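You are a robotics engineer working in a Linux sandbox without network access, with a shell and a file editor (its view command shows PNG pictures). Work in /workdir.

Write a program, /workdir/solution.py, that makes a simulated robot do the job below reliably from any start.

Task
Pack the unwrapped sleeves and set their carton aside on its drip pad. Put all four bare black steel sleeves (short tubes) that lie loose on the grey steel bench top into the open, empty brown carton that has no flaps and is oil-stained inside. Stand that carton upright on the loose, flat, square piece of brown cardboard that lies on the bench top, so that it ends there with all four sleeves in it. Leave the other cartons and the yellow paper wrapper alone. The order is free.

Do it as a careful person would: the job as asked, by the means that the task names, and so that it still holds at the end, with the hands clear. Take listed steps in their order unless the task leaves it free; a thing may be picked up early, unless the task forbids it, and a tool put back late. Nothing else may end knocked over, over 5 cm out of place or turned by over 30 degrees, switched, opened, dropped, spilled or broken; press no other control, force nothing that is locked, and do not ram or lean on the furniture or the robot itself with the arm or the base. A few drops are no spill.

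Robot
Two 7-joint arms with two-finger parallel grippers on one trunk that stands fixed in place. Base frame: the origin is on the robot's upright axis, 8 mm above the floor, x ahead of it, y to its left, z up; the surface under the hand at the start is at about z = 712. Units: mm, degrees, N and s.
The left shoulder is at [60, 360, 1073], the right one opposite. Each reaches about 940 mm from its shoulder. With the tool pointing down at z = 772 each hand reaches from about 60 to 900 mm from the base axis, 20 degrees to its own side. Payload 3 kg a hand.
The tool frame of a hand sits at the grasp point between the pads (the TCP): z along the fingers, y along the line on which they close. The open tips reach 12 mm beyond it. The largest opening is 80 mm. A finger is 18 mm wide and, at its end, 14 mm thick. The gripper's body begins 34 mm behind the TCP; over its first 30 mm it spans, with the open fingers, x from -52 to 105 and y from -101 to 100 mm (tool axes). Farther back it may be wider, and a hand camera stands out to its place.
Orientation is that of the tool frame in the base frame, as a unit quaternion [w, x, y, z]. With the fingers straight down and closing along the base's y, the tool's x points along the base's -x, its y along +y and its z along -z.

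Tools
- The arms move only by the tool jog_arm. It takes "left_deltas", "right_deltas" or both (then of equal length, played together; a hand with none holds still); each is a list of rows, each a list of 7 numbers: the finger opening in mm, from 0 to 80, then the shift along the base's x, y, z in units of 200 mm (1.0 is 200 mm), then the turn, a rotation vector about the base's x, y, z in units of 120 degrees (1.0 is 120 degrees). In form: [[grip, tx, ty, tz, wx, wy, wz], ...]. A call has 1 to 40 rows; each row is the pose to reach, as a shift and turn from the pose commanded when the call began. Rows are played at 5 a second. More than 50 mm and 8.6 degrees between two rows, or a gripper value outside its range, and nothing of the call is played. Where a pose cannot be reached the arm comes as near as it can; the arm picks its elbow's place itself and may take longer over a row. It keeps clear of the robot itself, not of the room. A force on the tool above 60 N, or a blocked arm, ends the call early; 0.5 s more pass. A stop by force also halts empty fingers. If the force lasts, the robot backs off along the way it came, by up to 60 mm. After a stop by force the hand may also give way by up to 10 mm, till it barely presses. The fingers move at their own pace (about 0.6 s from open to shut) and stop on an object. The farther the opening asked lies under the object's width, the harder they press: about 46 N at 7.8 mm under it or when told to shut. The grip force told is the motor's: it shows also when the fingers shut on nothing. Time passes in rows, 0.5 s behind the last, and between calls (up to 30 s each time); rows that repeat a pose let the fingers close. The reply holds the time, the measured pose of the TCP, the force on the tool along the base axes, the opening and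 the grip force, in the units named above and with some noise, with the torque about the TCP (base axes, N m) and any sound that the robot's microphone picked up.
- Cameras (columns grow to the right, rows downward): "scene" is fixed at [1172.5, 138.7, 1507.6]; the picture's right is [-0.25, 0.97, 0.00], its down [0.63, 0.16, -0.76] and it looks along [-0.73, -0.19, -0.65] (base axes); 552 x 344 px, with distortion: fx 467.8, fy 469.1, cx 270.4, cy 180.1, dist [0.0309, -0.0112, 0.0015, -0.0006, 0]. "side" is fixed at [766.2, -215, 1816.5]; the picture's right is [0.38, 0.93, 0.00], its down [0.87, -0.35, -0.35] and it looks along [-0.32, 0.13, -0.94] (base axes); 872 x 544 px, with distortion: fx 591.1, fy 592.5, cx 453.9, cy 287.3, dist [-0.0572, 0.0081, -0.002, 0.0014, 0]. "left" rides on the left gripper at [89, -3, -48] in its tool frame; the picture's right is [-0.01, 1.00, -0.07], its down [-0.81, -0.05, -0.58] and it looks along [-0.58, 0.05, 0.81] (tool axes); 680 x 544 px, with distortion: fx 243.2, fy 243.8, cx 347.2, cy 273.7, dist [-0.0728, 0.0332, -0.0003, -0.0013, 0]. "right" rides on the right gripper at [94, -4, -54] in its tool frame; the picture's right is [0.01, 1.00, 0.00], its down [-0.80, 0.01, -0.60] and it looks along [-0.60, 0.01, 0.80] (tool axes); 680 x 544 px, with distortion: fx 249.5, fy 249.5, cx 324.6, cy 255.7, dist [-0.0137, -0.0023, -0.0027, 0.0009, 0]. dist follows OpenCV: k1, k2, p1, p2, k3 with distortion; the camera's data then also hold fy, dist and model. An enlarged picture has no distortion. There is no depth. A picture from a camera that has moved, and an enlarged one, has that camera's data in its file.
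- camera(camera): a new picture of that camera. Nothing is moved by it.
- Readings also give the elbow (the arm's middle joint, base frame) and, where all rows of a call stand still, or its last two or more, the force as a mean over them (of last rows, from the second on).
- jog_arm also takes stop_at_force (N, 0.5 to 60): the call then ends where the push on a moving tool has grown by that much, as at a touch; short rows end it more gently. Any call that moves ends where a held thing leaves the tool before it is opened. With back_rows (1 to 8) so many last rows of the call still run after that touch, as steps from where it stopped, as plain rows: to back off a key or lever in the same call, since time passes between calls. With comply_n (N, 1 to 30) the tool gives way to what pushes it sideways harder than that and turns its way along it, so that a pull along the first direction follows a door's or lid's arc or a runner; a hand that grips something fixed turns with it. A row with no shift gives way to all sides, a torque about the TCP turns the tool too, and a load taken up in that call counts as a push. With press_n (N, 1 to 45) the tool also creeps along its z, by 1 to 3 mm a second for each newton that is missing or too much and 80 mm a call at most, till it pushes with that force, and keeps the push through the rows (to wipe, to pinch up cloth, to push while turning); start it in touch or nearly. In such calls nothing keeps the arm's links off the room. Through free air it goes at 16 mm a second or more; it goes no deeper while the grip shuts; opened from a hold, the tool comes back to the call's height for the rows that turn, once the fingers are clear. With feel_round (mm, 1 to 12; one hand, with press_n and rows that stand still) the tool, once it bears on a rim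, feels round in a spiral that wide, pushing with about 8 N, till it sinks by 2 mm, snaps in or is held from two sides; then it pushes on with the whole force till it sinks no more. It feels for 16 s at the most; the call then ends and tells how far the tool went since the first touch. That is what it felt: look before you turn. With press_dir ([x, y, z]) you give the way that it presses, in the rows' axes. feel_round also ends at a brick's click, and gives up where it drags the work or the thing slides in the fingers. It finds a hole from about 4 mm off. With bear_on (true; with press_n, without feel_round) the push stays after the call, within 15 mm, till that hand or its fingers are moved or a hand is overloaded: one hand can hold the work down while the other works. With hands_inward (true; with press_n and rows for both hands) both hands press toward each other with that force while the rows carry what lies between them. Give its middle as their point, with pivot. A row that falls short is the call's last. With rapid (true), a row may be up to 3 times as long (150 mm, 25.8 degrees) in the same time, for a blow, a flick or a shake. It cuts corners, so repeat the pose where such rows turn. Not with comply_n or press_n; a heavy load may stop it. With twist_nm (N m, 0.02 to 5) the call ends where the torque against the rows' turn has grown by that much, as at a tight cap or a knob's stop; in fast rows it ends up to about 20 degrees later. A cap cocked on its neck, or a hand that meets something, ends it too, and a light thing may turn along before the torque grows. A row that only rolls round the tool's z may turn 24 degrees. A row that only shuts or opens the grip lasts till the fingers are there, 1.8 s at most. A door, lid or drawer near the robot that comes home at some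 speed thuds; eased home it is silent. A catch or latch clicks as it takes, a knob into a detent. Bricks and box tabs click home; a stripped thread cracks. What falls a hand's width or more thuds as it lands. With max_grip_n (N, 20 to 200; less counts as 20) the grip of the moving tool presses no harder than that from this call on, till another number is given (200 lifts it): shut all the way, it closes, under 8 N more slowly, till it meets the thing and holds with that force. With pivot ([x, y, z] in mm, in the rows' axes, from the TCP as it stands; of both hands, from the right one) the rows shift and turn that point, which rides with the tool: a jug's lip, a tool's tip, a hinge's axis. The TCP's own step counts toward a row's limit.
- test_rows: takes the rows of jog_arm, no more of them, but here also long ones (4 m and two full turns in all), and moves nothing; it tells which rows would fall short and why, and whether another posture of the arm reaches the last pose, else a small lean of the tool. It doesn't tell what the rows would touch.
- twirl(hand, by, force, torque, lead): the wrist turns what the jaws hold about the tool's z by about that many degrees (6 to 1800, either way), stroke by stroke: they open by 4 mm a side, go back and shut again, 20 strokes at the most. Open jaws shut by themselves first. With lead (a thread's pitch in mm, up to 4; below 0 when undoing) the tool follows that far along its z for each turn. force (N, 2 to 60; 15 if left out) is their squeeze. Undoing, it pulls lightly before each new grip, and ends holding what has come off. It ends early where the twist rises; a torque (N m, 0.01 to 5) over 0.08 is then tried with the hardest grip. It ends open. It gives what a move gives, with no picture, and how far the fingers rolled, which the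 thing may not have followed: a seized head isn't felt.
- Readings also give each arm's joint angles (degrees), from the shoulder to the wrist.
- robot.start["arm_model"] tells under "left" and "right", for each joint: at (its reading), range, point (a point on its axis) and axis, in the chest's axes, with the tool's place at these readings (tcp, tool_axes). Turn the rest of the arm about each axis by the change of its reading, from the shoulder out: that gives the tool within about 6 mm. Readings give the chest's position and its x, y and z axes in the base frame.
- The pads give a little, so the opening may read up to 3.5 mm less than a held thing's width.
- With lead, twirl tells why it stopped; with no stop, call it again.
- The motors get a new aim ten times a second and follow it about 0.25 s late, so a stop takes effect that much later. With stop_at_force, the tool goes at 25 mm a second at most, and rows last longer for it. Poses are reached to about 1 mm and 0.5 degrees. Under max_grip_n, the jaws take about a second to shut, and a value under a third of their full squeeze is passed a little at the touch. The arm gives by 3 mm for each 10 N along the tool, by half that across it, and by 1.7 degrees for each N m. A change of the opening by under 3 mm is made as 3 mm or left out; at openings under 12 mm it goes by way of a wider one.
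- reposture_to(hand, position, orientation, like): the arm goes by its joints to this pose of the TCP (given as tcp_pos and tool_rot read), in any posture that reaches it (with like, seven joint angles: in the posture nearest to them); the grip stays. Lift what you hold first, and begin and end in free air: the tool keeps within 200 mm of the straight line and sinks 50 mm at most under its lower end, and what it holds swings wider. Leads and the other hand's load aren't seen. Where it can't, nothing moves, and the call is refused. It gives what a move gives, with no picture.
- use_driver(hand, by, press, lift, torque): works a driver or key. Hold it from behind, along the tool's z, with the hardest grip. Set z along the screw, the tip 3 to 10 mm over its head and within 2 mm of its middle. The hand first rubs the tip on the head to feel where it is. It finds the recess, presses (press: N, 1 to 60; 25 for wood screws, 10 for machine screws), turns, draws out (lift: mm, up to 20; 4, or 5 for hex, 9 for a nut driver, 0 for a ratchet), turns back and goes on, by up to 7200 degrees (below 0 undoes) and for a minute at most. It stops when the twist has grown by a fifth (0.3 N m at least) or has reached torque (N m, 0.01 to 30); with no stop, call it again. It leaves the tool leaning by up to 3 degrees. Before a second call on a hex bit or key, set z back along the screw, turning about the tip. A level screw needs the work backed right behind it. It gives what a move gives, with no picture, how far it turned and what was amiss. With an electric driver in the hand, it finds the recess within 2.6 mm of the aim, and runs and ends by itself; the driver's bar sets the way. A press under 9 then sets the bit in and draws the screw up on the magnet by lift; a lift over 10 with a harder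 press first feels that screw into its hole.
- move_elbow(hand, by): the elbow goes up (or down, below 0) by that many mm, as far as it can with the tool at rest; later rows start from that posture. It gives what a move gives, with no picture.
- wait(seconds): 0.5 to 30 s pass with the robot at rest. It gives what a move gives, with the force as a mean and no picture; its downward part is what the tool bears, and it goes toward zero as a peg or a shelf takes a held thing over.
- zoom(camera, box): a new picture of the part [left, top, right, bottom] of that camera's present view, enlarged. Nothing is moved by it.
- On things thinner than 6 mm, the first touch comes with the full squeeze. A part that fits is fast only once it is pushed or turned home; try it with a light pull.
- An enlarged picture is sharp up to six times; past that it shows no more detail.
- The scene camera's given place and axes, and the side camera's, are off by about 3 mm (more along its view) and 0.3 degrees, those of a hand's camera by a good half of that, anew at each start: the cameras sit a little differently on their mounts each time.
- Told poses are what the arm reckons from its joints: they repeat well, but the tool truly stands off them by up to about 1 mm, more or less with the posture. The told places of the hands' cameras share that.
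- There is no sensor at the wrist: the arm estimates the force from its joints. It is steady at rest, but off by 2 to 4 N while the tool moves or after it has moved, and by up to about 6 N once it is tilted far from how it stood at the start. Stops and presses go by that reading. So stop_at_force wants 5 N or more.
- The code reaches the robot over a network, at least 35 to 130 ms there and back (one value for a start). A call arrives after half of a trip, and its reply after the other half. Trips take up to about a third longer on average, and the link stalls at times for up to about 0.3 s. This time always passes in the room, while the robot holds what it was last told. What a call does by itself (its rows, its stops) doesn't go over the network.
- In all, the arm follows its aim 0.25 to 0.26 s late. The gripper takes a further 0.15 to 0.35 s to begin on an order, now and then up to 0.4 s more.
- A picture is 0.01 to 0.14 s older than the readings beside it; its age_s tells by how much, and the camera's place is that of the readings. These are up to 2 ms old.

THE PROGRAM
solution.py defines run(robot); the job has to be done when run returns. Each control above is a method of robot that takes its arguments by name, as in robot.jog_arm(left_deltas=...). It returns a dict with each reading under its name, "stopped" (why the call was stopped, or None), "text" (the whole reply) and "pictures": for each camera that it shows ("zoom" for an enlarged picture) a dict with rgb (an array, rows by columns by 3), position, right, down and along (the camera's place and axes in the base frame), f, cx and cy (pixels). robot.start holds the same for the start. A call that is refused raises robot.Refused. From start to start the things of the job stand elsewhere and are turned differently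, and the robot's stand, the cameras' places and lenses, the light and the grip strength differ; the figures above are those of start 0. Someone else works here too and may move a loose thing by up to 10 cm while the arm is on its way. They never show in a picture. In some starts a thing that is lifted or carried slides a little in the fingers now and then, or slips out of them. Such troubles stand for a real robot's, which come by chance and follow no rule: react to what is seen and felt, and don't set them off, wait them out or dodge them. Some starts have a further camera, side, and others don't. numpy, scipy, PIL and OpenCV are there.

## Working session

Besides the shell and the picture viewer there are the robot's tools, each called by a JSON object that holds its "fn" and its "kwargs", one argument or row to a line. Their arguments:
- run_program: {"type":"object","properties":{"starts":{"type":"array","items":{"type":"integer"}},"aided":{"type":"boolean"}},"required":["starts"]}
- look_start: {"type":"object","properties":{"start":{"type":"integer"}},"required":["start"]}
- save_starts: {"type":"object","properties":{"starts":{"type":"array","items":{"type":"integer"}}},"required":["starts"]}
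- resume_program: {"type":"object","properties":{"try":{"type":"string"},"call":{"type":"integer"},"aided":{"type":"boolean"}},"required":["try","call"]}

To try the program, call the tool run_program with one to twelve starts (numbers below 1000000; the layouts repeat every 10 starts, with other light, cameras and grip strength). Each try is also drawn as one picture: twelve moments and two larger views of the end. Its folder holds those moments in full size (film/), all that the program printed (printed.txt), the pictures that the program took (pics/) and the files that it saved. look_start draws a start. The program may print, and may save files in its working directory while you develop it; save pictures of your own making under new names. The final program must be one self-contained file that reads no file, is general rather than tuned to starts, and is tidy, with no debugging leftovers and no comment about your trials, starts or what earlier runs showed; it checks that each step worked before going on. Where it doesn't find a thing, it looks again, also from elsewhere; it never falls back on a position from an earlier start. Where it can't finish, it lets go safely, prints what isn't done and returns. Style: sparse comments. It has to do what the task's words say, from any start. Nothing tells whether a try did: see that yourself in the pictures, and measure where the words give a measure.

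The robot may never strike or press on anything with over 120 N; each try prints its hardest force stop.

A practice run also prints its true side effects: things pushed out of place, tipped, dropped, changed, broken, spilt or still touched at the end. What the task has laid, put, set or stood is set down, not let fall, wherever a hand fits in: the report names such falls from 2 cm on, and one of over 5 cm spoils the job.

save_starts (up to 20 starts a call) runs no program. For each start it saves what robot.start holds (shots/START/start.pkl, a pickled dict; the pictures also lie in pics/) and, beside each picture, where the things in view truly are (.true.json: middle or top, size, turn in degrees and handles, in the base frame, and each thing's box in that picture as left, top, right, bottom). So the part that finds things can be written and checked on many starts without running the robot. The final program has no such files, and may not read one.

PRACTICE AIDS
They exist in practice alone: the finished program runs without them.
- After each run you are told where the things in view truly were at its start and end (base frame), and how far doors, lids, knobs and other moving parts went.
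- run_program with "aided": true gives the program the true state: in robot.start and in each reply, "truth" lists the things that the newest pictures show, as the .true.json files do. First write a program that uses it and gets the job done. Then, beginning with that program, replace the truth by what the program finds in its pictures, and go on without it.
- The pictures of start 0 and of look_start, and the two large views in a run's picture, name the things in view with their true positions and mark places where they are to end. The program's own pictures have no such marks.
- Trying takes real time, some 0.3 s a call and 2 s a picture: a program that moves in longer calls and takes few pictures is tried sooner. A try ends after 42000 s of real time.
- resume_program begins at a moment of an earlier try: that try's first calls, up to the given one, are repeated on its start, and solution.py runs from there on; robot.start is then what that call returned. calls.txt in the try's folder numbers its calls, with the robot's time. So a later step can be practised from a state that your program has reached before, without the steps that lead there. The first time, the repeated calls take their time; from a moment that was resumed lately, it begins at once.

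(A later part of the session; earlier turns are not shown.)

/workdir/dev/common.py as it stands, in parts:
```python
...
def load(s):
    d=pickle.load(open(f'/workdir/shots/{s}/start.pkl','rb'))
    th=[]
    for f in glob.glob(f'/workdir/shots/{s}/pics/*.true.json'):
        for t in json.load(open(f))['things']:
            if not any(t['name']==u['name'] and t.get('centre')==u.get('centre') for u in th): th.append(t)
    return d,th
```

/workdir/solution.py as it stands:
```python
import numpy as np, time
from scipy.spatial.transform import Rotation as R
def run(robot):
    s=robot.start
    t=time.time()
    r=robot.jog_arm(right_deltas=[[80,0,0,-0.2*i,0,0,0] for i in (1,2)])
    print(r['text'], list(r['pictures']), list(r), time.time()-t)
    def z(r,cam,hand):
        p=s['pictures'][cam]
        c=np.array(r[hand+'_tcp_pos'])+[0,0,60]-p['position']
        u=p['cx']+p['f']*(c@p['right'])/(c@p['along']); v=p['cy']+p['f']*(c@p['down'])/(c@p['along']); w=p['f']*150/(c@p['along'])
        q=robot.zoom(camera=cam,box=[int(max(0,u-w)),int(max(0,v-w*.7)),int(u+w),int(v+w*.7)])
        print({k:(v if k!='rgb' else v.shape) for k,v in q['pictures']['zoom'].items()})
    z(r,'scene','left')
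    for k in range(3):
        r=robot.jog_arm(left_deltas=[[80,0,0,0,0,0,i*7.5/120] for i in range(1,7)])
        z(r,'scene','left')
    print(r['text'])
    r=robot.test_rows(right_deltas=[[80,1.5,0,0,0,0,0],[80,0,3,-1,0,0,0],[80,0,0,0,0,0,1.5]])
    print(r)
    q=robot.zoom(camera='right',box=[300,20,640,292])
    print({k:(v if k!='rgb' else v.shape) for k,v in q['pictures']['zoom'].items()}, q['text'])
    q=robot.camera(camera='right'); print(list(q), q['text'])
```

View /workdir/dev/v.png

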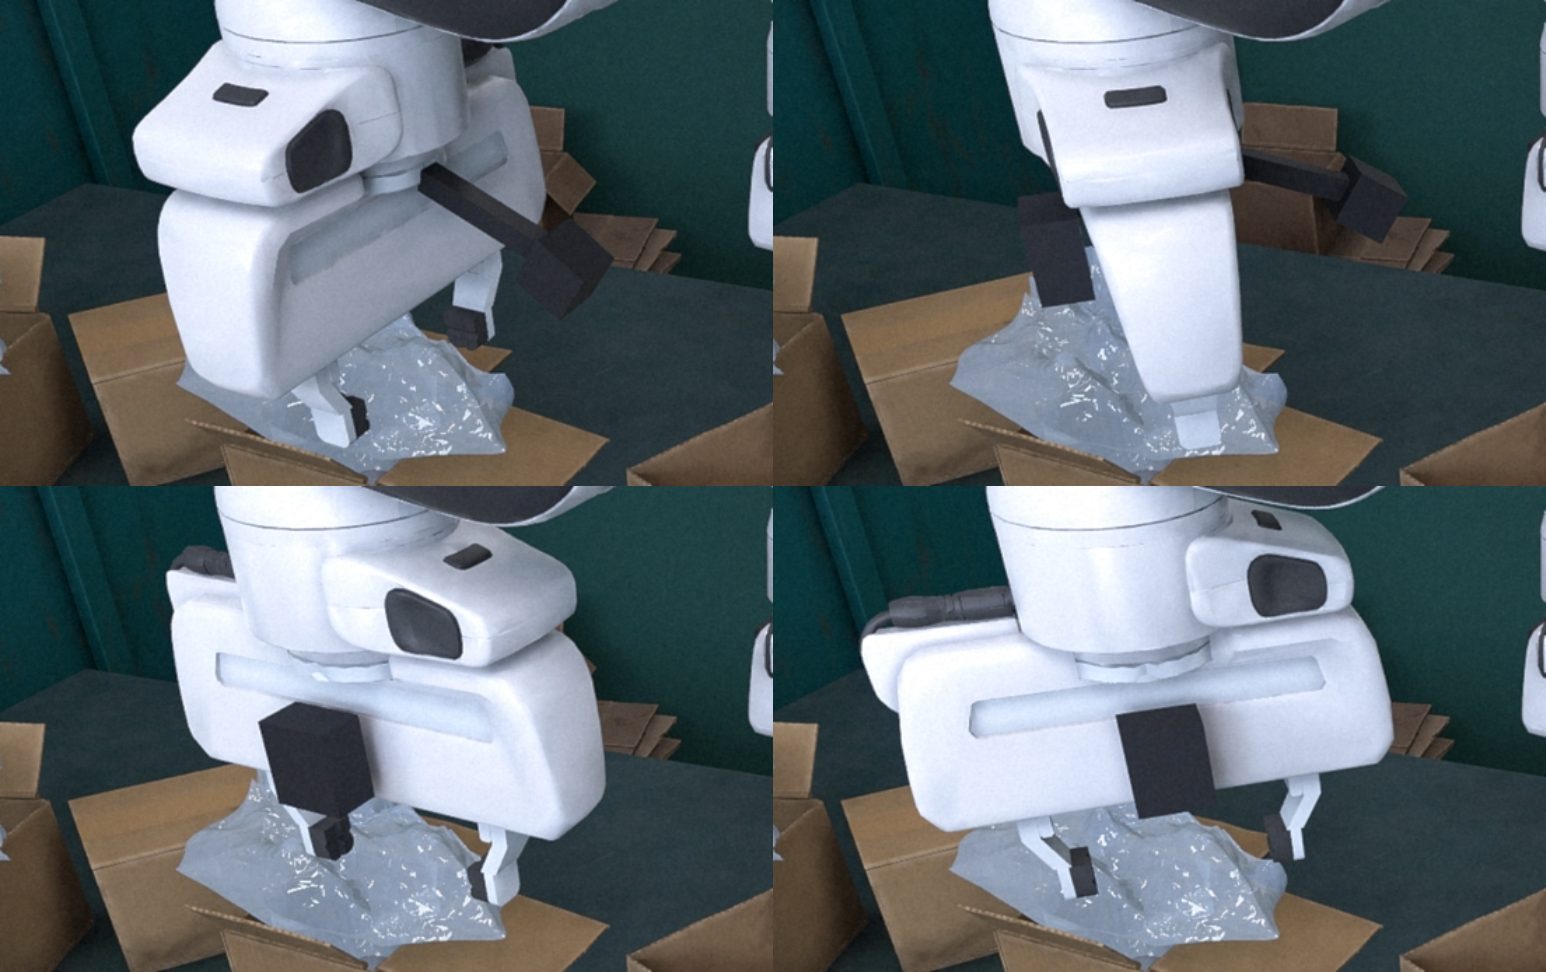

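View /workdir/runs/002_start7/pics/011_zoom.png

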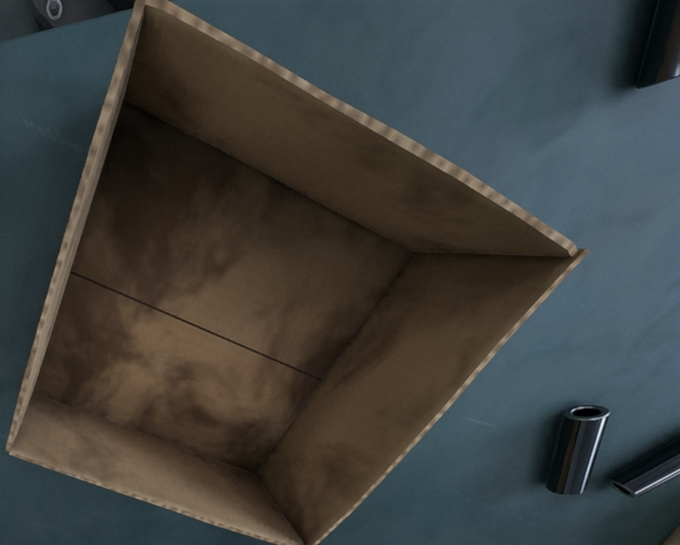

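```bash
cd /workdir/runs/002_start7/pics; cat > /workdir/dev/handov.py <<'E'
import cv2,numpy as np,json,itertools
from scipy.spatial.transform import Rotation as R
out=[]
boxes=[((-18,18),(-101,100),(-34,-34)),((-28,28),(-104,101),(-95,-95)),((-52,-25),(-18,18),(-45,-88)),((-10,10),(-128,-100),(-70,-112)),((75,118),(-15,20),(-45,-85))]
for k,n in enumerate(['002','004','007','009']):
    im=cv2.resize(cv2.imread(f'{n}_zoom.png'),None,fx=1.6,fy=1.6); c=json.load(open(f'{n}_zoom.json'))
    Rm=R.from_euler('z',45*k,degrees=True).as_matrix()@np.diag([-1,1,-1]); t=np.array([533.2,368.4,1135.8])
    def P(p):
        d=Rm@np.array(p)+t-c['position']; z=d@c['along']
        return int(1.6*(c['cx']+c['f']*(d@c['right'])/z)),int(1.6*(c['cy']+c['f']*(d@c['down'])/z))
    for b,col in zip(boxes,[(0,0,255),(0,255,0),(255,255,0),(0,255,255),(255,0,255)]):
        cs=list(itertools.product(*b))
        for i in range(8):
            for j in (1,2,4):
                if not i&j: cv2.line(im,P(cs[i]),P(cs[i|j]),col,1)
    out.append(im)
cv2.imwrite('/workdir/dev/v.png',np.vstack([np.hstack(out[:2]),np.hstack(out[2:])]))
E
python3 /workdir/dev/handov.py
```

```text
(no output)
```

View /workdir/dev/v.png

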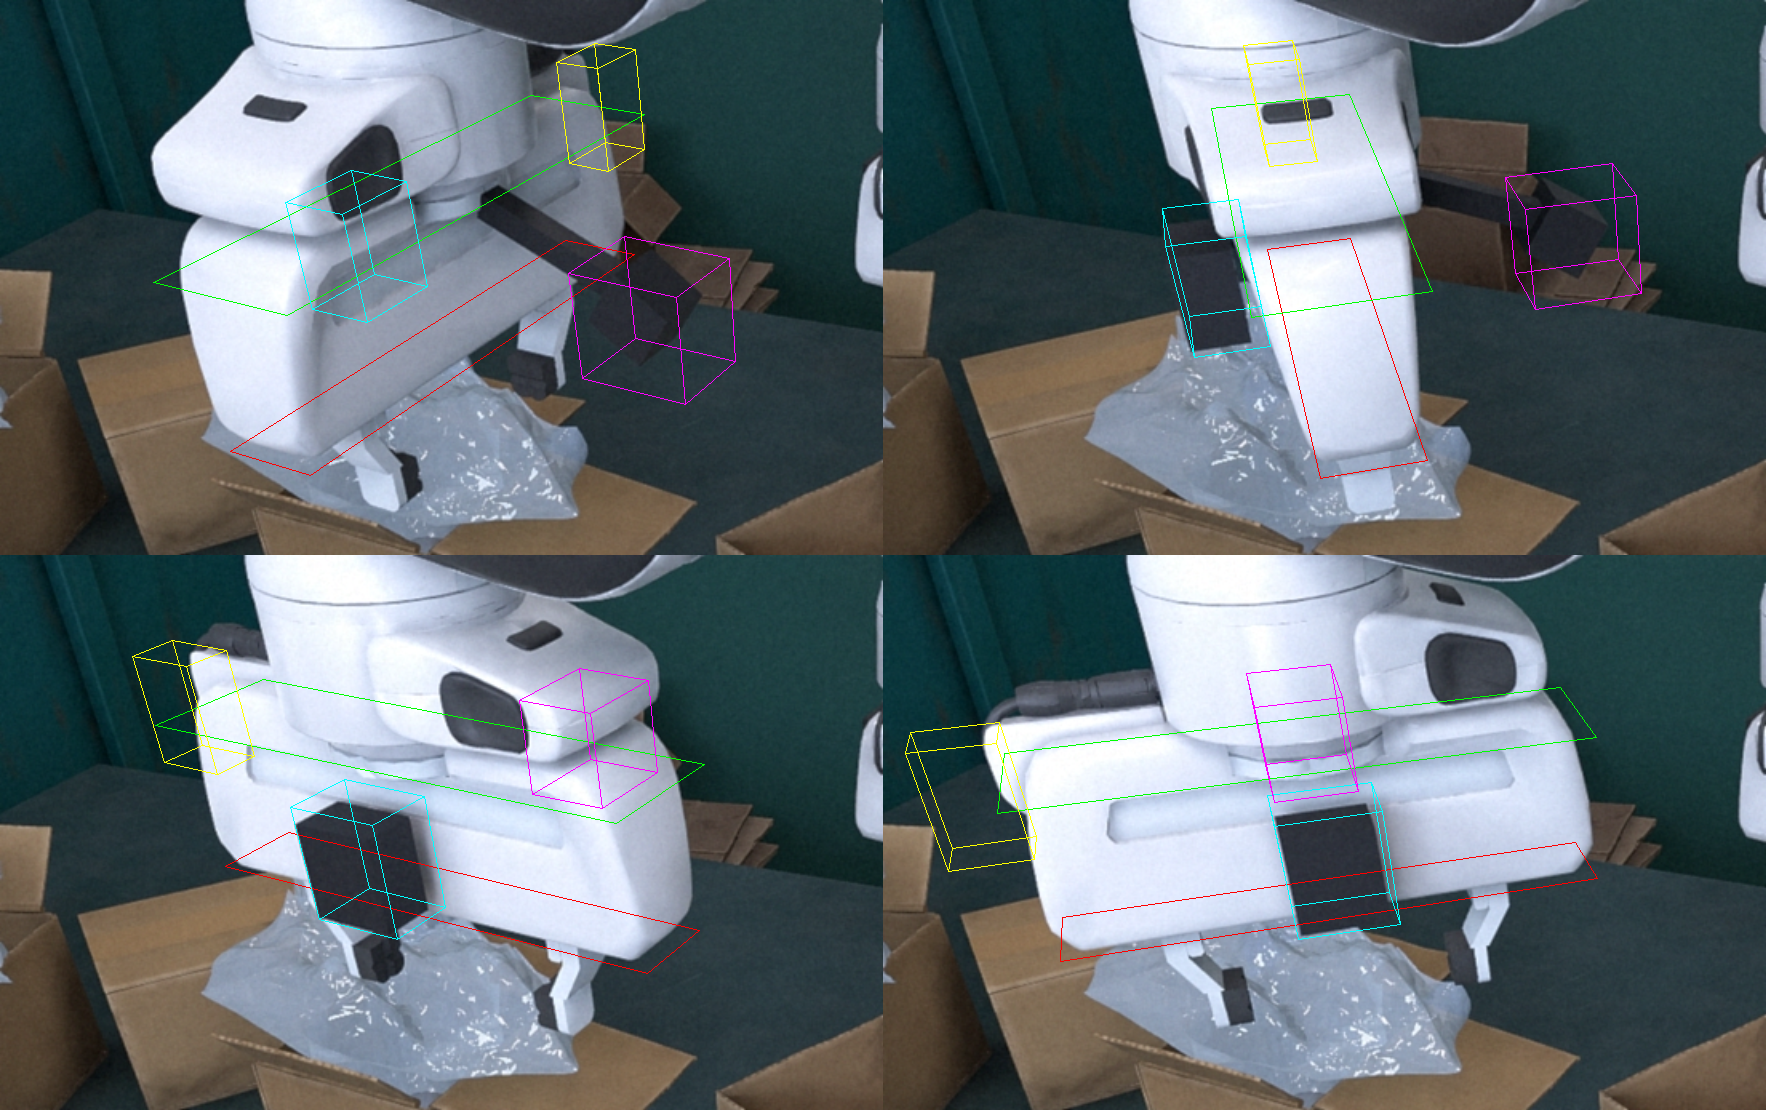

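```bash
cd /workdir; cat > dev/motion0.py <<'E'
import numpy as np, time
from scipy.spatial.transform import Rotation as Rot
np.set_printoptions(precision=1,suppress=True,linewidth=200)
DOWN=np.diag([-1.,1,-1])
def ori(yaw,pitch=0,roll=0):
    return Rot.from_euler('ZXY',[yaw,roll,pitch],degrees=True).as_matrix()@DOWN
def wrap(a,p=360): return (a+p/2)%p-p/2
def u(a): return np.array([np.cos(np.radians(a)),np.sin(np.radians(a)),0])
class Arm:
    def __init__(s,robot,h,st):
        s.r=robot; s.h=h; s.st=st; s.ang=np.zeros(3); s.grip=80
    @property
    def pos(s): return np.array(s.st[s.h+'_tcp_pos'])
    @property
    def rot(s): return Rot.from_quat(s.st[s.h+'_tool_rot'],scalar_first=True).as_matrix()
    def go(s,p=None,ang=None,grip=None,step=40,hold=0,**kw):
        p0=s.pos; p=p0 if p is None else np.array(p,float); a0=s.ang; a=a0 if ang is None else np.array(ang,float)
        if grip is not None: s.grip=grip
        n=int(max(1,np.ceil(np.linalg.norm(p-p0)/step),np.ceil(np.linalg.norm(a-a0)/7)))
        rows=[]
        for i in range(1,n+1):
            t=i/n
            rows.append([s.grip,*((p-p0)*t/200),*(Rot.from_matrix(ori(*(a0+(a-a0)*t))@s.rot.T).as_rotvec(degrees=True)/120)])
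        rows+=[rows[-1]]*hold
        r=s.r.jog_arm(**{s.h+'_deltas':[[float(x) for x in q] for q in rows]},**kw); s.st.update(r); s.ang=a
        print(r['clock'],s.h,'to',p,a,'err',s.pos-p,'F',r[s.h+'_wrist_force'],'T',r[s.h+'_ft_torque'],'gap',r[s.h+'_finger_gap'],r[s.h+'_gripper_force'],r['stopped'],[l for l in r['text'].split('\n') if not l.startswith(('left','right','chest','clock'))])
        return r
    def jaw(s,g,**kw):
        s.grip=g
        r=s.r.jog_arm(**{s.h+'_deltas':[[g,0,0,0,0,0,0]]*3},**kw); s.st.update(r)
        print(r['clock'],s.h,'jaw',g,s.pos,'F',r[s.h+'_wrist_force'],'gap',r[s.h+'_finger_gap'],r[s.h+'_gripper_force'],r['stopped'])
def truth(robot,cams=('side',),show=True):
    T=[]
    for c in cams:
        for t in robot.camera(camera=c)['truth']:
            if not any(t['name']==q['name'] and np.linalg.norm(np.subtract(t['centre'],q['centre']))<5 for q in T): T.append(t)
    if show: print('   TRUTH',[(t['name'][:7],t['centre'],t['yaw'],t['tilt']) for t in T if 'yaw' in t])
    return T
def named(T,n): return [t for t in T if t['name']==n]
E
cat dev/motion0.py > solution.py; cat >> solution.py <<'E'
def run(robot):
    st=dict(robot.start); L=Arm(robot,'left',st); R=Arm(robot,'right',st)
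    T=st['truth']; C=named(T,'empty carton')[0]; P=named(T,'cardboard pad')[0]; z0=C['foot_top_z'][0]
    L.go([400,450,1100])
    yaw=wrap(C['yaw'],180); c=np.array(C['centre']); c[2]=z0
    g=c-u(yaw+90)*112+[0,0,115-24]
    R.go(g+[0,0,70],[yaw,0,0],40); robot.camera(camera='right')
    R.go(g,stop_at_force=8)
    R.jaw(0,max_grip_n=30)
    R.go(g+[0,0,25],step=8,hold=3); truth(robot,('scene','right'))
    y2=yaw+wrap(P['yaw']+90-yaw,180); p=np.array(P['centre']); p[2]=z0+5
    g2=p-u(y2+90)*112+[0,0,115-24]
    R.go(g2+[0,0,20],[y2,0,0],step=20); truth(robot,('scene','right'))
    R.go(g2-[0,0,5],step=2,stop_at_force=6)
    R.jaw(30); R.go(g2+[0,0,100]); T=truth(robot,('scene','side'))
    S=sorted(named(T,'steel sleeve'),key=lambda t:np.hypot(t['centre'][0]-60,t['centre'][1]+360))
    for k,s in enumerate(S[:2]):
        C=named(T,'empty carton')[0]; c=np.array(C['centre']); c[2]=z0+5; cy=wrap(C['yaw'],180)
        a=wrap(s['yaw']-45,180)+45; q=np.array(s['centre'])-u(a)*25+[0,0,3]
        R.go([q[0],q[1],z0+200],[a,0,0],50); R.go(q+[0,0,100]); robot.camera(camera='right'); R.go(q+[0,0,35]); robot.camera(camera='right')
        R.go(q,stop_at_force=8); R.jaw(0,max_grip_n=200)
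        R.go(q+[0,0,160],hold=3); truth(robot,('right',))
        if k==0: b=cy; t=c+u(b)*24+u(b+90)*2
        else: b=cy+135; t=c+u(cy+90)*12
        R.go(t+[0,0,200],[b,0,0]); truth(robot,('right',))
        R.go(t+[0,0,100]);R.go(t+[0,0,95])
        R.go(t+[0,0,30],stop_at_force=8); truth(robot,('scene',))
        R.go(t+[0,0,10],step=2,stop_at_force=6); truth(robot,('right',))
        R.jaw(32); truth(robot,('right',))
        R.go(t+[0,0,200],step=20); T=truth(robot,('right',)); robot.wait(seconds=5); T=truth(robot,('right',))
    C=named(T,'empty carton')[0]; c=np.array(C['centre']); c[2]=z0+5; yaw=wrap(C['yaw'],180)
    g=c-u(yaw+90)*112+[0,0,115-24]
    R.go(g+[0,0,100],[yaw,0,0],40);R.go(g+[0,0,45])
    R.go(g,stop_at_force=8)
    R.jaw(0,max_grip_n=200)
    R.go(g+[0,0,30],step=8,hold=3); truth(robot,('scene','right'))
    R.go(g,step=2,stop_at_force=10); R.jaw(30); R.go(g+[0,0,150]); truth(robot,('scene','right'))
E
```

```text
(no output)
```

{"fn": "run_program", "kwargs": {
  "starts": [0],
  "aided": true
}}

```text
start 0: the program ran to its end; ended at 106 s after 74 calls; force stops 0; side effects: none; picture: runs/003_start0/film.png
truly, at the start (base frame, mm): steel sleeve middle [447.0, 319.0, 724.0], turned 2.0 degrees; empty carton middle [558.0, -23.0, 769.0], turned -178.0 degrees; steel sleeve middle [345.0, 112.0, 724.0], turned -6.0 degrees; steel sleeve middle [644.0, 166.0, 724.0], turned -92.0 degrees; steel sleeve middle [542.0, 164.0, 724.0], turned -53.0 degrees; cardboard pad middle [543.0, -351.0, 714.0], turned 178.0 degrees; flapped carton near flap middle [746.0, -25.0, 805.0], turned to 186.0 degrees (shut 0.0, open 186.0); flapped carton right flap middle [894.0, -144.0, 819.0], turned to 178.0 degrees (shut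 0.0, open 178.0); crumpled plastic bag middle [902.0, -42.0, 834.0]
truly, at the end (base frame, mm): steel sleeve middle [447.0, 319.0, 724.0], turned 2.0 degrees; empty carton middle [543.0, -351.0, 774.0], turned -92.0 degrees; steel sleeve middle [544.0, -302.0, 735.0], turned 88.0 degrees; steel sleeve middle [644.0, 166.0, 724.0], turned -92.0 degrees; steel sleeve middle [512.0, -368.0, 747.0], turned 42.0 degrees; cardboard pad middle [540.0, -350.0, 714.0], turned 177.0 degrees; flapped carton right flap middle [894.0, -144.0, 819.0], turned to 178.0 degrees (shut 0.0, open 178.0); flapped carton near flap middle [746.0, -25.0, 805.0], turned to 186.0 degrees (shut 0.0, open 186.0); crumpled plastic bag middle [902.0, -42.0, 834.0]
truly, parts that move: flapped carton near flap turns from 0 (shut) to 186 (open) degrees: 186 at the start, 186 to 186 on the way, 186 at the end; flapped carton right flap turns from 0 (shut) to 178 (open) degrees: 178 at the start, 178 to 178 on the way, 178 at the end; flapped carton left flap turns from 0 (shut) to 130 (open) degrees: 130 at the start, 130 to 130 on the way, 130 at the end
.0], -92.0, 0), ('steel s', [544.0, -303.0, 735.0], 88.0, 0), ('steel s', [644.0, 166.0, 724.0], -92.0, 0), ('steel s', [513.0, -369.0, 747.0], 42.0, 18), ('cardboa', [541.0, -352.0, 714.0], 177.0, 0)]
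81.6 right to [ 532.  -351.6  917. ] [223.   0.   0.] err [-0.8  0.7  0.1] F [-0.9, -1.3, -1.1] T [0.14, -0.36, 0.05] gap 32.1 0.0 None []
   TRUTH [('steel s', [447.0, 319.0, 724.0], 2.0, 0), ('empty c', [544.0, -352.0, 774.0], -92.0, 0), ('steel s', [544.0, -303.0, 735.0], 88.0, 0), ('steel s', [644.0, 166.0, 724.0], -92.0, 0), ('steel s', [513.0, -369.0, 747.0], 42.0, 18), ('cardboa', [541.0, -352.0, 714.0], 177.0, 0)]
   TRUTH [('steel s', [447.0, 319.0, 724.0], 2.0, 0), ('empty c', [544.0, -352.0, 774.0], -92.0, 0), ('steel s', [544.0, -303.0, 735.0], 88.0, 0), ('steel s', [644.0, 166.0, 724.0], -92.0, 0), ('steel s', [513.0, -369.0, 747.0], 42.0, 18), ('cardboa', [541.0, -352.0, 714.0], 177.0, 0)]
92.0 right to [ 655.9 -355.9  908. ] [88.  0.  0.] err [ 0.1 -0.8 -0.6] F [-0.9, -2.3, 0.5] T [0.0, -0.17, 0.03] gap 40.0 0.0 None []
93.0 right to [ 655.9 -355.9  853. ] [88.  0.  0.] err [0.1 0.4 0.3] F [-0.4, -1.4, -0.3] T [0.08, -0.4, 0.08] gap 40.0 0.0 None []
95.5 right to [ 655.9 -355.9  808. ] [88.  0.  0.] err [-0.1 -0.1  0.2] F [-0.7, -1.1, -0.6] T [-0.02, -0.27, -0.13] gap 40.0 0.1 None []
97.2 right jaw 0 [ 655.8 -356.   808.3] F [-0.4, -1.5, -0.3] gap 3.6 46.1 None
99.3 right to [ 655.9 -355.9  838. ] [88.  0.  0.] err [ 0.8  0.4 -0.1] F [0.9, 1.0, -4.1] T [-0.29, -0.61, -0.18] gap 3.6 45.2 None []
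   TRUTH [('steel s', [447.0, 319.0, 724.0], 2.0, 0), ('empty c', [546.0, -350.0, 800.0], -92.0, 2), ('steel s', [548.0, -302.0, 760.0], 88.0, 2), ('steel s', [644.0, 166.0, 724.0], -92.0, 0), ('steel s', [516.0, -368.0, 772.0], 42.0, 19), ('cardboa', [543.0, -352.0, 714.0], 177.0, 0), ('flapped', [896.0, -29.0, 762.0], -91.0, 0)]
103.2 right to [ 655.9 -355.9  808. ] [88.  0.  0.] err [0.1 0.  0.1] F [1.5, 0.3, -0.4] T [0.03, -0.05, -0.04] gap 3.6 45.8 None []
104.8 right jaw 30 [ 655.6 -356.   808. ] F [-0.3, 1.3, 0.9] gap 29.5 0.0 None
106.2 right to [ 655.9 -355.9  958. ] [88.  0.  0.] err [-0.3  0.   0.1] F [0.0, -2.0, 1.0] T [0.09, -0.2, 0.02] gap 29.5 0.0 None []
   TRUTH [('steel s', [447.0, 319.0, 724.0], 2.0, 0), ('empty c', [543.0, -351.0, 774.0], -92.0, 0), ('steel s', [544.0, -302.0, 735.0], 88.0, 0), ('steel s', [644.0, 166.0, 724.0], -92.0, 0), ('steel s', [512.0, -368.0, 747.0], 42.0, 18), ('cardboa', [540.0, -350.0, 714.0], 177.0, 0)]
```

```bash
cd /workdir/runs/003_start0; sed -e "s/('steel s', \[447.0, 319.0, 724.0\], 2.0, 0), //; s/('steel s', \[644.0, 166.0, 724.0\], -92.0, 0), //; s/\.0\b//g" printed.txt | cut -c1-260 | head -62; ls pics | grep png | tr '\n' ' '
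```

```text
1.6 left to [ 400.  450. 1100.] [0. 0. 0.] err [-0.4  0.4 -0.4] F [0.8, 0.8, -0.5] T [-0.16, 0, 0.18] gap 79.9 0 None []
3.4 right to [ 561.9 -134.9  873. ] [2. 0. 0.] err [-0.1  0.4  0.5] F [-0.1, -0.9, 2.2] T [0.08, -0.08, 0.1] gap 40 0 None []
6.9 right to [ 561.9 -134.9  803. ] [2. 0. 0.] err [ 0.7 -0.3 -0.2] F [-0.2, -1, 0.2] T [-0.03, -0.23, 0.13] gap 40 0.1 None []
9.7 right jaw 0 [ 562.1 -135.3  803. ] F [0.1, -1.2, -0.5] gap 4.1 27.4 None
11.7 right to [ 561.9 -134.9  828. ] [2. 0. 0.] err [-0.3 -0.1 -0.5] F [0.3, -0.9, -2] T [-0.09, -0.17, -0.01] gap 4.1 27.3 None []
   TRUTH [('empty c', [558, -24, 792], -178, 1), ('steel s', [345, 112, 724], -6, 0), ('steel s', [542, 164, 724], -53, 0), ('cardboa', [543, -351, 714], 178, 0), ('flapped', [896, -29, 762], -91, 0)]
15.2 right to [ 654.9 -354.9  828. ] [88.  0.  0.] err [-0.2 -0.1 -0.2] F [-0.1, -0.8, -1.3] T [-0.02, -0.32, 0.06] gap 4.1 27.5 None []
   TRUTH [('empty c', [544, -351, 792], -92, 1), ('steel s', [345, 112, 724], -6, 0), ('steel s', [542, 164, 724], -53, 0), ('cardboa', [543, -351, 714], 178, 0), ('flapped', [896, -29, 762], -91, 0)]
18.7 right to [ 654.9 -354.9  803. ] [88.  0.  0.] err [ 1.  -0.1  4.9] F [-1.2, -1.1, 1.2] T [-0.1, -0.27, 0.07] gap 4.1 27.9 stopped in row 13 (right hand): the force on the tool changed by as much as was asked; the commanded pose now lies on the row's line,
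20.3 right jaw 30 [ 655.6 -354.9  807.8] F [-1, -0.2, 0.7] gap 30 0 None
21.5 right to [ 654.9 -354.9  908. ] [88.  0.  0.] err [-0.6  0.4  0.1] F [0.6, -0.8, -0.6] T [0.03, -0.09, 0.01] gap 30 0.1 None []
   TRUTH [('empty c', [544, -352, 774], -92, 0), ('steel s', [345, 112, 724], -6, 0), ('steel s', [542, 164, 724], -53, 0), ('cardboa', [541, -352, 714], 177, 0), ('flapped', [896, -29, 762], -91, 0)]
25.3 right to [320.1 114.6 912. ] [-6.  0.  0.] err [ 0.1 -0.5 -0.5] F [-0.7, -2.1, 0.8] T [0.09, -0.32, 0.15] gap 50 0 None []
26.5 right to [320.1 114.6 827. ] [-6.  0.  0.] err [-0.4  0.4  0.3] F [0.6, -0.4, 1.1] T [0, -0.09, 0.02] gap 50 0.2 None []
27.6 right to [320.1 114.6 762. ] [-6.  0.  0.] err [ 0.3  0.1 -0.3] F [-0.2, -1.3, 2] T [0.01, -0.28, 0.08] gap 50 0.1 None []
29.7 right to [320.1 114.6 727. ] [-6.  0.  0.] err [ 0.2 -0.1  0.1] F [1, 0, 1.1] T [-0.11, 0.04, 0.06] gap 50 0.1 None []
31.5 right jaw 0 [320.6 114.2 727.2] F [1.4, -0.3, 0.8] gap 23.2 45.8 None
33.5 right to [320.1 114.6 887. ] [-6.  0.  0.] err [-0.4 -0.3  0.1] F [0.9, 1.1, -0.8] T [-0.24, 0.02, -0.05] gap 23.2 46 None []
   TRUTH [('empty c', [544, -352, 774], -92, 0), ('steel s', [344, 112, 884], -5, 0), ('steel s', [542, 164, 724], -53, 0), ('cardboa', [541, -352, 714], 177, 0)]
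37.8 right to [ 542.8 -327.9  917. ] [88.  0.  0.] err [0.6 1.5 0.2] F [-0.6, -1.6, -0.8] T [-0.08, -0.24, -0.26] gap 23.2 46 None []
   TRUTH [('empty c', [544, -352, 774], -92, 0), ('steel s', [544, -302, 914], 88, 0), ('steel s', [542, 164, 724], -53, 0), ('cardboa', [541, -352, 714], 177, 0)]
39.9 right to [ 542.8 -327.9  817. ] [88.  0.  0.] err [-0.4 -1.   0.5] F [0.4, -0.3, -0.7] T [-0.03, -0.19, -0.13] gap 23.2 45.6 None []
40.7 right to [ 542.8 -327.9  812. ] [88.  0.  0.] err [ 0.3  0.1 -0.8] F [0.5, -1.3, -1] T [-0.1, 0.04, 0.08] gap 23.2 45.5 None []
43.8 right to [ 542.8 -327.9  747. ] [88.  0.  0.] err [-0.3 -0.1  0.5] F [0.3, -0.9, -1.9] T [0.04, -0.06, 0.1] gap 23.2 45.7 None []
   TRUTH [('empty c', [544, -352, 774], -92, 0), ('steel s', [543, -303, 744], 89, 0), ('steel s', [542, 164, 724], -53, 0), ('cardboa', [541, -352, 714], 177, 0)]
46 right to [ 542.8 -327.9  727. ] [88.  0.  0.] err [ 0.2 -0.1 11.4] F [-0.1, -1.2, 0.7] T [-0.02, -0.16, 0.07] gap 23.2 46.1 stopped in row 8 (right hand): the force on the tool changed by as much as was asked; the commanded pose now lies on the row's line, 
   TRUTH [('empty c', [544, -352, 774], -92, 0), ('steel s', [544, -304, 735], 88, 0), ('steel s', [542, 164, 724], -53, 0), ('cardboa', [541, -352, 714], 177, 0)]
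47.5 right jaw 32 [ 543.  -328.   738.4] F [0.1, -1.4, 0.8] gap 32.2 0.1 None
   TRUTH [('empty c', [544, -352, 774], -92, 0), ('steel s', [544, -304, 735], 88, 0), ('steel s', [542, 164, 724], -53, 0), ('cardboa', [541, -352, 714], 177, 0)]
50.1 right to [ 542.8 -327.9  917. ] [88.  0.  0.] err [-0.4  0.6 -0.4] F [-0.4, -0.7, 0.2] T [-0.02, -0.15, -0.16] gap 32.2 0 None []
   TRUTH [('empty c', [544, -352, 774], -92, 0), ('steel s', [544, -304, 735], 88, 0), ('steel s', [542, 164, 724], -53, 0), ('cardboa', [541, -352, 714], 177, 0)]
   TRUTH [('empty c', [544, -352, 774], -92, 0), ('steel s', [544, -304, 735], 88, 0), ('steel s', [542, 164, 724], -53, 0), ('cardboa', [541, -352, 714], 177, 0)]
59.1 right to [557. 144. 912.] [127.   0.   0.] err [-0.2 -0.  -0.2] F [-0.1, -0.8, 0.7] T [-0.05, -0.18, -0.06] gap 50.3 0 None []
60.3 right to [557. 144. 827.] [127.   0.   0.] err [ 0.7 -0.3  0.4] F [0.4, -0.7, 0.1] T [-0.01, -0.04, -0.04] gap 50.3 0.1 None []
61.4 right to [557. 144. 762.] [127.   0.   0.] err [-0.2 -0.1 -0.3] F [0.6, -0.7, 1.5] T [-0.04, -0.21, 0.23] gap 50.3 0 None []
63.5 right to [557. 144. 727.] [127.   0.   0.] err [-0.2 -0.1  0.4] F [-0.5, -0.9, 1.9] T [0, -0.4, 0.13] gap 50.3 0 None []
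65.1 right jaw 0 [556.9 143.8 727.5] F [-0.1, -0.5, 1] gap 23.1 45.5 None
67.1 right to [557. 144. 887.] [127.   0.   0.] err [ 0.4 -0.3 -0.2] F [0.5, -1.1, 0.6] T [-0.07, -0.16, 0.02] gap 23.1 45.7 None []
   TRUTH [('empty c', [544, -352, 774], -92, 0), ('steel s', [544, -304, 735], 88, 0), ('steel s', [542, 164, 883], -53, 1), ('cardboa', [541, -352, 714], 177, 0), ('flapped', [896, -29, 762], -91, 0)]
71.3 right to [ 532.  -351.6  917. ] [223.   0.   0.] err [-0.7 -0.  -0.1] F [-0.5, -1.1, 0.5] T [0.01, -0.3, 0] gap 23.1 45.8 None []
   TRUTH [('empty c', [544, -352, 774], -92, 0), ('steel s', [544, -304, 735], 88, 0), ('steel s', [513, -368, 914], 43, 1), ('cardboa', [541, -352, 714], 177, 0)]
72.6 right to [ 532.  -351.6  817. ] [223.   0.   0.] err [ 0.9  0.5 -0.2] F [-0.8, -0.1, -1.5] T [-0.06, -0.14, -0.06] gap 23.1 45.9 None []
73.4 right to [ 532.  -351.6  812. ] [223.   0.   0.] err [-0.7 -0.1  0.4] F [-0.4, -0.4, -1.2] T [-0.12, -0.24, 0.08] gap 23.1 46.2 None []
76.3 right to [ 532.  -351.6  747. ] [223.   0.   0.] err [-0.  -0.5 15.2] F [-0.9, -1.6, -1.2] T [0.25, -0.22, 0.06] gap 23.1 45.8 stopped in row 2 (right hand): the force on the tool changed by as much as was asked; the commanded pose now lies on the row's l
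   TRUTH [('empty c', [544, -352, 774], -92, 0), ('steel s', [544, -304, 735], 88, 0), ('steel s', [513, -369, 759], 43, 1), ('cardboa', [541, -352, 714], 177, 0)]
77.6 right to [ 532.  -351.6  727. ] [223.   0.   0.] err [ 0.5 -0.2 34.8] F [-0.5, -1.5, -0.8] T [0.08, -0.28, -0.08] gap 23.1 46.2 stopped in row 3 (right hand): the force on the tool changed by as much as was asked; the commanded pose now lies on the row's 
   TRUTH [('empty c', [544, -352, 774], -92, 0), ('steel s', [544, -304, 735], 88, 0), ('steel s', [514, -369, 758], 43, 0), ('cardboa', [541, -352, 714], 177, 0)]
79.3 right jaw 32 [ 532.5 -351.8  761.8] F [-0.5, -1.4, -1] gap 32.1 0.1 None
   TRUTH [('empty c', [544, -352, 774], -92, 0), ('steel s', [544, -303, 735], 88, 0), ('steel s', [513, -369, 747], 42, 18), ('cardboa', [541, -352, 714], 177, 0)]
81.6 right to [ 532.  -351.6  917. ] [223.   0.   0.] err [-0.8  0.7  0.1] F [-0.9, -1.3, -1.1] T [0.14, -0.36, 0.05] gap 32.1 0 None []
   TRUTH [('empty c', [544, -352, 774], -92, 0), ('steel s', [544, -303, 735], 88, 0), ('steel s', [513, -369, 747], 42, 18), ('cardboa', [541, -352, 714], 177, 0)]
   TRUTH [('empty c', [544, -352, 774], -92, 0), ('steel s', [544, -303, 735], 88, 0), ('steel s', [513, -369, 747], 42, 18), ('cardboa', [541, -352, 714], 177, 0)]
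92 right to [ 655.9 -355.9  908. ] [88.  0.  0.] err [ 0.1 -0.8 -0.6] F [-0.9, -2.3, 0.5] T [0, -0.17, 0.03] gap 40 0 None []
93 right to [ 655.9 -355.9  853. ] [88.  0.  0.] err [0.1 0.4 0.3] F [-0.4, -1.4, -0.3] T [0.08, -0.4, 0.08] gap 40 0 None []
95.5 right to [ 655.9 -355.9  808. ] [88.  0.  0.] err [-0.1 -0.1  0.2] F [-0.7, -1.1, -0.6] T [-0.02, -0.27, -0.13] gap 40 0.1 None []
97.2 right jaw 0 [ 655.8 -356.   808.3] F [-0.4, -1.5, -0.3] gap 3.6 46.1 None
99.3 right to [ 655.9 -355.9  838. ] [88.  0.  0.] err [ 0.8  0.4 -0.1] F [0.9, 1, -4.1] T [-0.29, -0.61, -0.18] gap 3.6 45.2 None []
   TRUTH [('empty c', [546, -350, 800], -92, 2), ('steel s', [548, -302, 760], 88, 2), ('steel s', [516, -368, 772], 42, 19), ('cardboa', [543, -352, 714], 177, 0), ('flapped', [896, -29, 762], -91, 0)]
103.2 right to [ 655.9 -355.9  808. ] [88.  0.  0.] err [0.1 0.  0.1] F [1.5, 0.3, -0.4] T [0.03, -0.05, -0.04] gap 3.6 45.8 None []
104.8 right jaw 30 [ 655.6 -356.   808. ] F [-0.3, 1.3, 0.9] gap 29.5 0 None
106.2 right to [ 655.9 -355.9  958. ] [88.  0.  0.] err [-0.3  0.   0.1] F [0, -2, 1] T [0.09, -0.2, 0.02] gap 29.5 0 None []
   TRUTH [('empty c', [543, -351, 774], -92, 0), ('steel s', [544, -302, 735], 88, 0), ('steel s', [512, -368, 747], 42, 18), ('cardboa', [540, -350, 714], 177, 0)]
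000_left.png 000_right.png 000_scene.png 000_side.png 003_right.png 008_scene.png 009_right.png 011_scene.png 012_right.png 017_scene.png 018_side.png 021_right.png 024_right.png 029_right.png 031_right.png 036_scene.png 038_right.png 040_right.png 043_right.png 046_right.png 049_right.png 052_right.png 057_right.png 059_right.png 064_scene.png 066_right.png 068_right.png 071_right.png 074_right.png 082_scene.png 083_right.png 088_scene.png 089_right.png 
```

View /workdir/runs/003_start0/film.png

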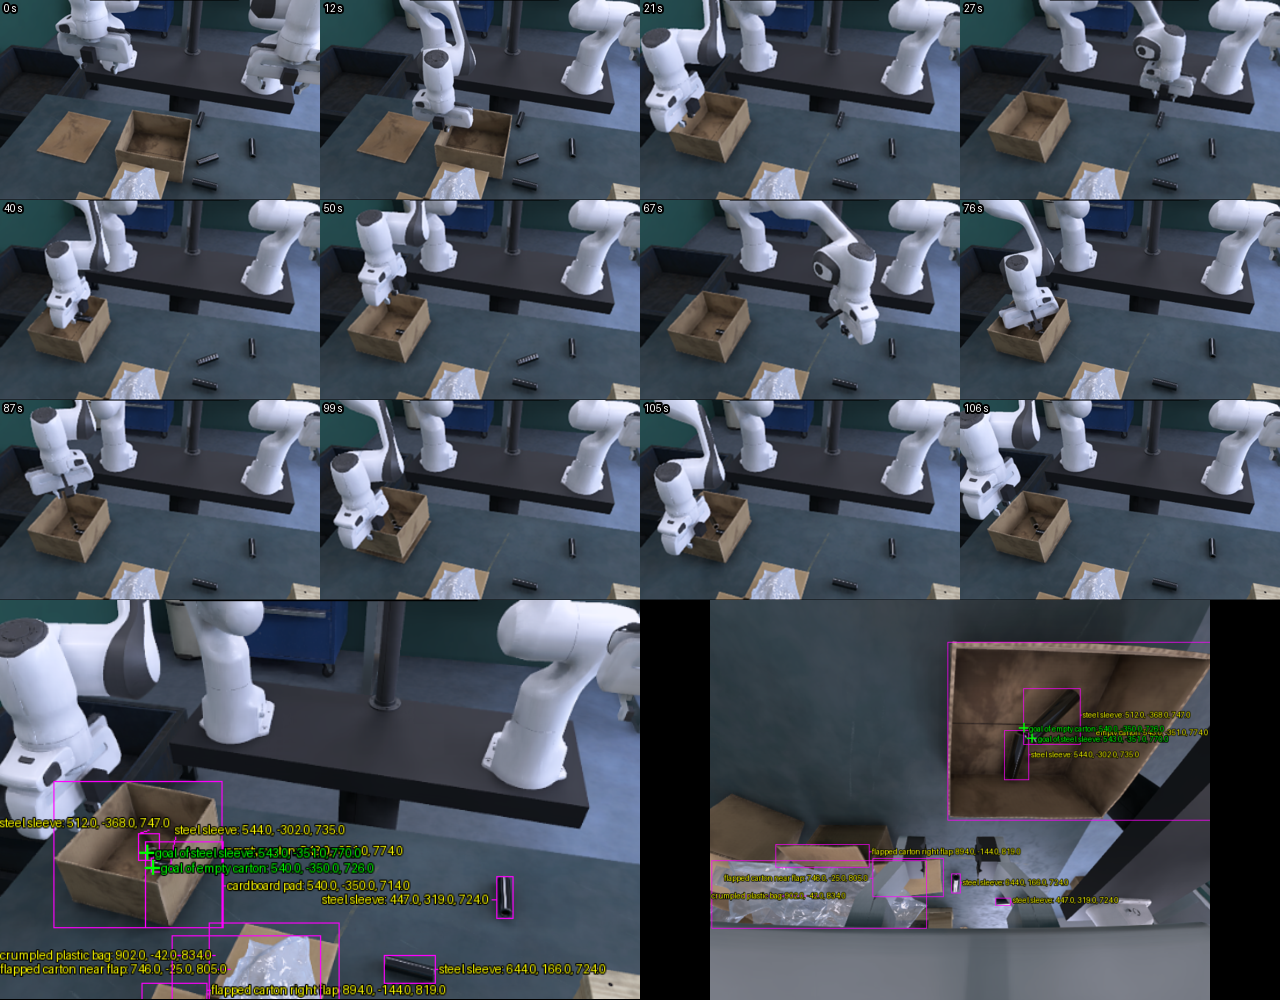

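```bash
cd /workdir; cat dev/motion0.py > solution.py; cat >> solution.py <<'E'
import io,contextlib
def run(robot):
    out=[]
    with contextlib.redirect_stdout(io.StringIO()):
        st=dict(robot.start); L=Arm(robot,'left',st); R=Arm(robot,'right',st)
        T=st['truth']; C=named(T,'empty carton')[0]; z0=C['foot_top_z'][0]
        L.go([400,450,1100]); y0=wrap(C['yaw']-45,180)+45
        def cur():
            C=named(truth(robot,('right',),False),'empty carton')[0]
            c=np.array(C['centre']); c[2]=z0+21
            return c,y0+wrap(C['yaw']-y0,180)
        c=np.array(C['centre']); c[2]=z0+21; cy=y0
        for phi,dx in ((0,29),(20,26),(-20,26),(42,3),(-42,3)):
            t=c+u(cy)*dx
            R.go(t+[0,0,130],[cy+phi,0,0],24); R.go(t+[0,0,80]); r=R.go(t,stop_at_force=8)
            if r['stopped']: out.append(('stopped',phi,R.pos[2]-z0)); R.go(t+[0,0,130]); continue
            for k,(half,d) in enumerate(((94,20),(109,14 if abs(phi)<30 else 28))):
                for sg in (0,180):
                    R.go(c+u(cy)*dx+u(cy+90*k+sg)*d,step=5)
                    c1,cy1=cur(); n=u(cy1+90*k+sg)
                    nt=R.rot.T@n
                    out.append((phi,'dir',round(np.degrees(np.arctan2(nt[1],nt[0]))),'h',round(float(half-(R.pos-c1)@n),1),'moved',round(float((c1-c)@n),1),cy1-cy))
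                    c,cy=c1,cy1
                    R.go(c+u(cy)*dx,[cy+phi,0,0],step=8)
            R.go(R.pos+[0,0,130])
    for o in out: print(*o)
E
```

```text
(no output)
```

{"fn": "run_program", "kwargs": {
  "starts": [13,8],
  "aided": true
}}

```text
start 13: the program ran to its end; ended at 96 s after 81 calls; force stops 0; side effects: none; picture: runs/004_start13/film.png
truly, at the start (base frame, mm): steel sleeve middle [386.0, 306.0, 732.0], turned -166.0 degrees; empty carton middle [408.0, -39.0, 777.0], turned 93.0 degrees; steel sleeve middle [508.0, 398.0, 732.0], turned 105.0 degrees; steel sleeve middle [550.0, 125.0, 732.0], turned 104.0 degrees; steel sleeve middle [586.0, 325.0, 732.0], turned 131.0 degrees; cardboard pad middle [410.0, -395.0, 722.0], turned 34.0 degrees; flapped carton near flap middle [744.0, -31.0, 814.0], turned to 186.0 degrees (shut 0.0, open 186.0)
truly, at the end (base frame, mm): steel sleeve middle [386.0, 306.0, 732.0], turned -166.0 degrees; empty carton middle [409.0, -35.0, 777.0], turned 93.0 degrees; steel sleeve middle [508.0, 398.0, 732.0], turned 105.0 degrees; steel sleeve middle [550.0, 125.0, 732.0], turned 104.0 degrees; steel sleeve middle [586.0, 325.0, 732.0], turned 131.0 degrees; cardboard pad middle [410.0, -395.0, 722.0], turned 34.0 degrees; flapped carton near flap middle [744.0, -31.0, 814.0], turned to 186.0 degrees (shut 0.0, open 186.0)
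truly, parts that move: flapped carton near flap turns from 0 (shut) to 186 (open) degrees: 186 at the start, 186 to 186 on the way, 186 at the end
0 dir 180 h 52.8 moved 7.0 0.0
0 dir 0 h 107.4 moved 5.0 0.0
0 dir 90 h 102.4 moved 7.0 0.0
0 dir -90 h 99.8 moved 5.0 0.0
20 dir -160 h 55.0 moved 7.0 0.0
20 dir 20 h 105.3 moved 5.0 0.0
20 dir 110 h 98.3 moved 2.0 0.0
20 dir -69 h 99.7 moved 4.0 -1.0
-20 dir 160 h 54.5 moved 6.0 0.0
-20 dir -21 h 105.4 moved 5.0 1.0
-20 dir 70 h 98.7 moved 3.9 0.0
-20 dir -110 h 98.4 moved 3.0 0.0
42 dir -139 h 78.6 moved 7.9 1.0
42 dir 44 h 86.7 moved 9.1 -2.0
42 dir 132 h 84.9 moved 4.0 0.0
42 dir -47 h 85.8 moved 5.0 -1.0
-42 dir 139 h 77.9 moved 7.0 -1.0
-42 dir -44 h 85.7 moved 8.9 2.0
-42 dir 48 h 83.8 moved 3.0 0.0
-42 dir -133 h 84.7 moved 3.9 1.0

start 8: the program ran to its end; ended at 100 s after 81 calls; force stops 0; side effects: none; picture: runs/004_start8/film.png
truly, at the start (base frame, mm): steel sleeve middle [351.0, -48.0, 725.0], turned -172.0 degrees; empty carton middle [536.0, -99.0, 770.0], turned 5.0 degrees; steel sleeve middle [453.0, 286.0, 725.0], turned -172.0 degrees; steel sleeve middle [665.0, 319.0, 725.0], turned 10.0 degrees; steel sleeve middle [405.0, 118.0, 725.0], turned -142.0 degrees; cardboard pad middle [638.0, -442.0, 715.0], turned -126.0 degrees; flapped carton near flap middle [748.0, -92.0, 806.0], turned to 186.0 degrees (shut 0.0, open 186.0); flapped carton right flap middle [882.0, -225.0, 819.0], turned to 178.0 degrees (shut 0.0, open 178.0); crumpled plastic bag middle [901.0, -125.0, 835.0]
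truly, at the end (base frame, mm): steel sleeve middle [351.0, -48.0, 725.0], turned -172.0 degrees; empty carton middle [533.0, -97.0, 770.0], turned 6.0 degrees; steel sleeve middle [453.0, 286.0, 725.0], turned -172.0 degrees; steel sleeve middle [665.0, 319.0, 725.0], turned 10.0 degrees; steel sleeve middle [405.0, 118.0, 725.0], turned -142.0 degrees; cardboard pad middle [638.0, -442.0, 715.0], turned -126.0 degrees; flapped carton near flap middle [748.0, -92.0, 806.0], turned to 186.0 degrees (shut 0.0, open 186.0); crumpled plastic bag middle [901.0, -125.0, 835.0]; flapped carton right flap middle [882.0, -225.0, 819.0], turned to 178.0 degrees (shut 0.0, open 178.0); flapped carton middle [897.0, -111.0, 763.0], turned -97.0 degrees; flapped carton left flap middle [910.0, -12.0, 841.0], turned to 130.0 degrees (shut 0.0, open 130.0)
truly, parts that move: flapped carton near flap turns from 0 (shut) to 186 (open) degrees: 186 at the start, 186 to 186 on the way, 186 at the end; flapped carton right flap turns from 0 (shut) to 178 (open) degrees: 178 at the start, 178 to 178 on the way, 178 at the end; flapped carton left flap turns from 0 (shut) to 130 (open) degrees: 130 at the start, 130 to 130 on the way, 130 at the end
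0 dir -180 h 51.6 moved 7.1 0.0
0 dir 0 h 108.4 moved 6.1 0.0
0 dir 89 h 102.8 moved 7.0 1.0
0 dir -89 h 99.8 moved 4.1 -1.0
20 dir -160 h 54.1 moved 6.0 0.0
20 dir 21 h 105.5 moved 6.1 0.0
20 dir 110 h 99.0 moved 5.0 0.0
20 dir -69 h 99.1 moved 4.0 -1.0
-20 dir 160 h 53.7 moved 6.0 0.0
-20 dir -21 h 104.8 moved 5.0 1.0
-20 dir 70 h 99.0 moved 4.0 0.0
-20 dir -110 h 99.0 moved 3.0 0.0
42 dir -139 h 78.2 moved 6.9 1.0
42 dir 43 h 87.3 moved 10.3 -1.0
42 dir 133 h 83.5 moved 3.0 -1.0
42 dir -48 h 84.7 moved 4.1 0.0
-42 dir 139 h 77.4 moved 6.1 -1.0
-42 dir -44 h 86.5 moved 9.8 2.0
-42 dir 48 h 84.5 moved 4.0 0.0
-42 dir -133 h 84.6 moved 4.0 1.0
```

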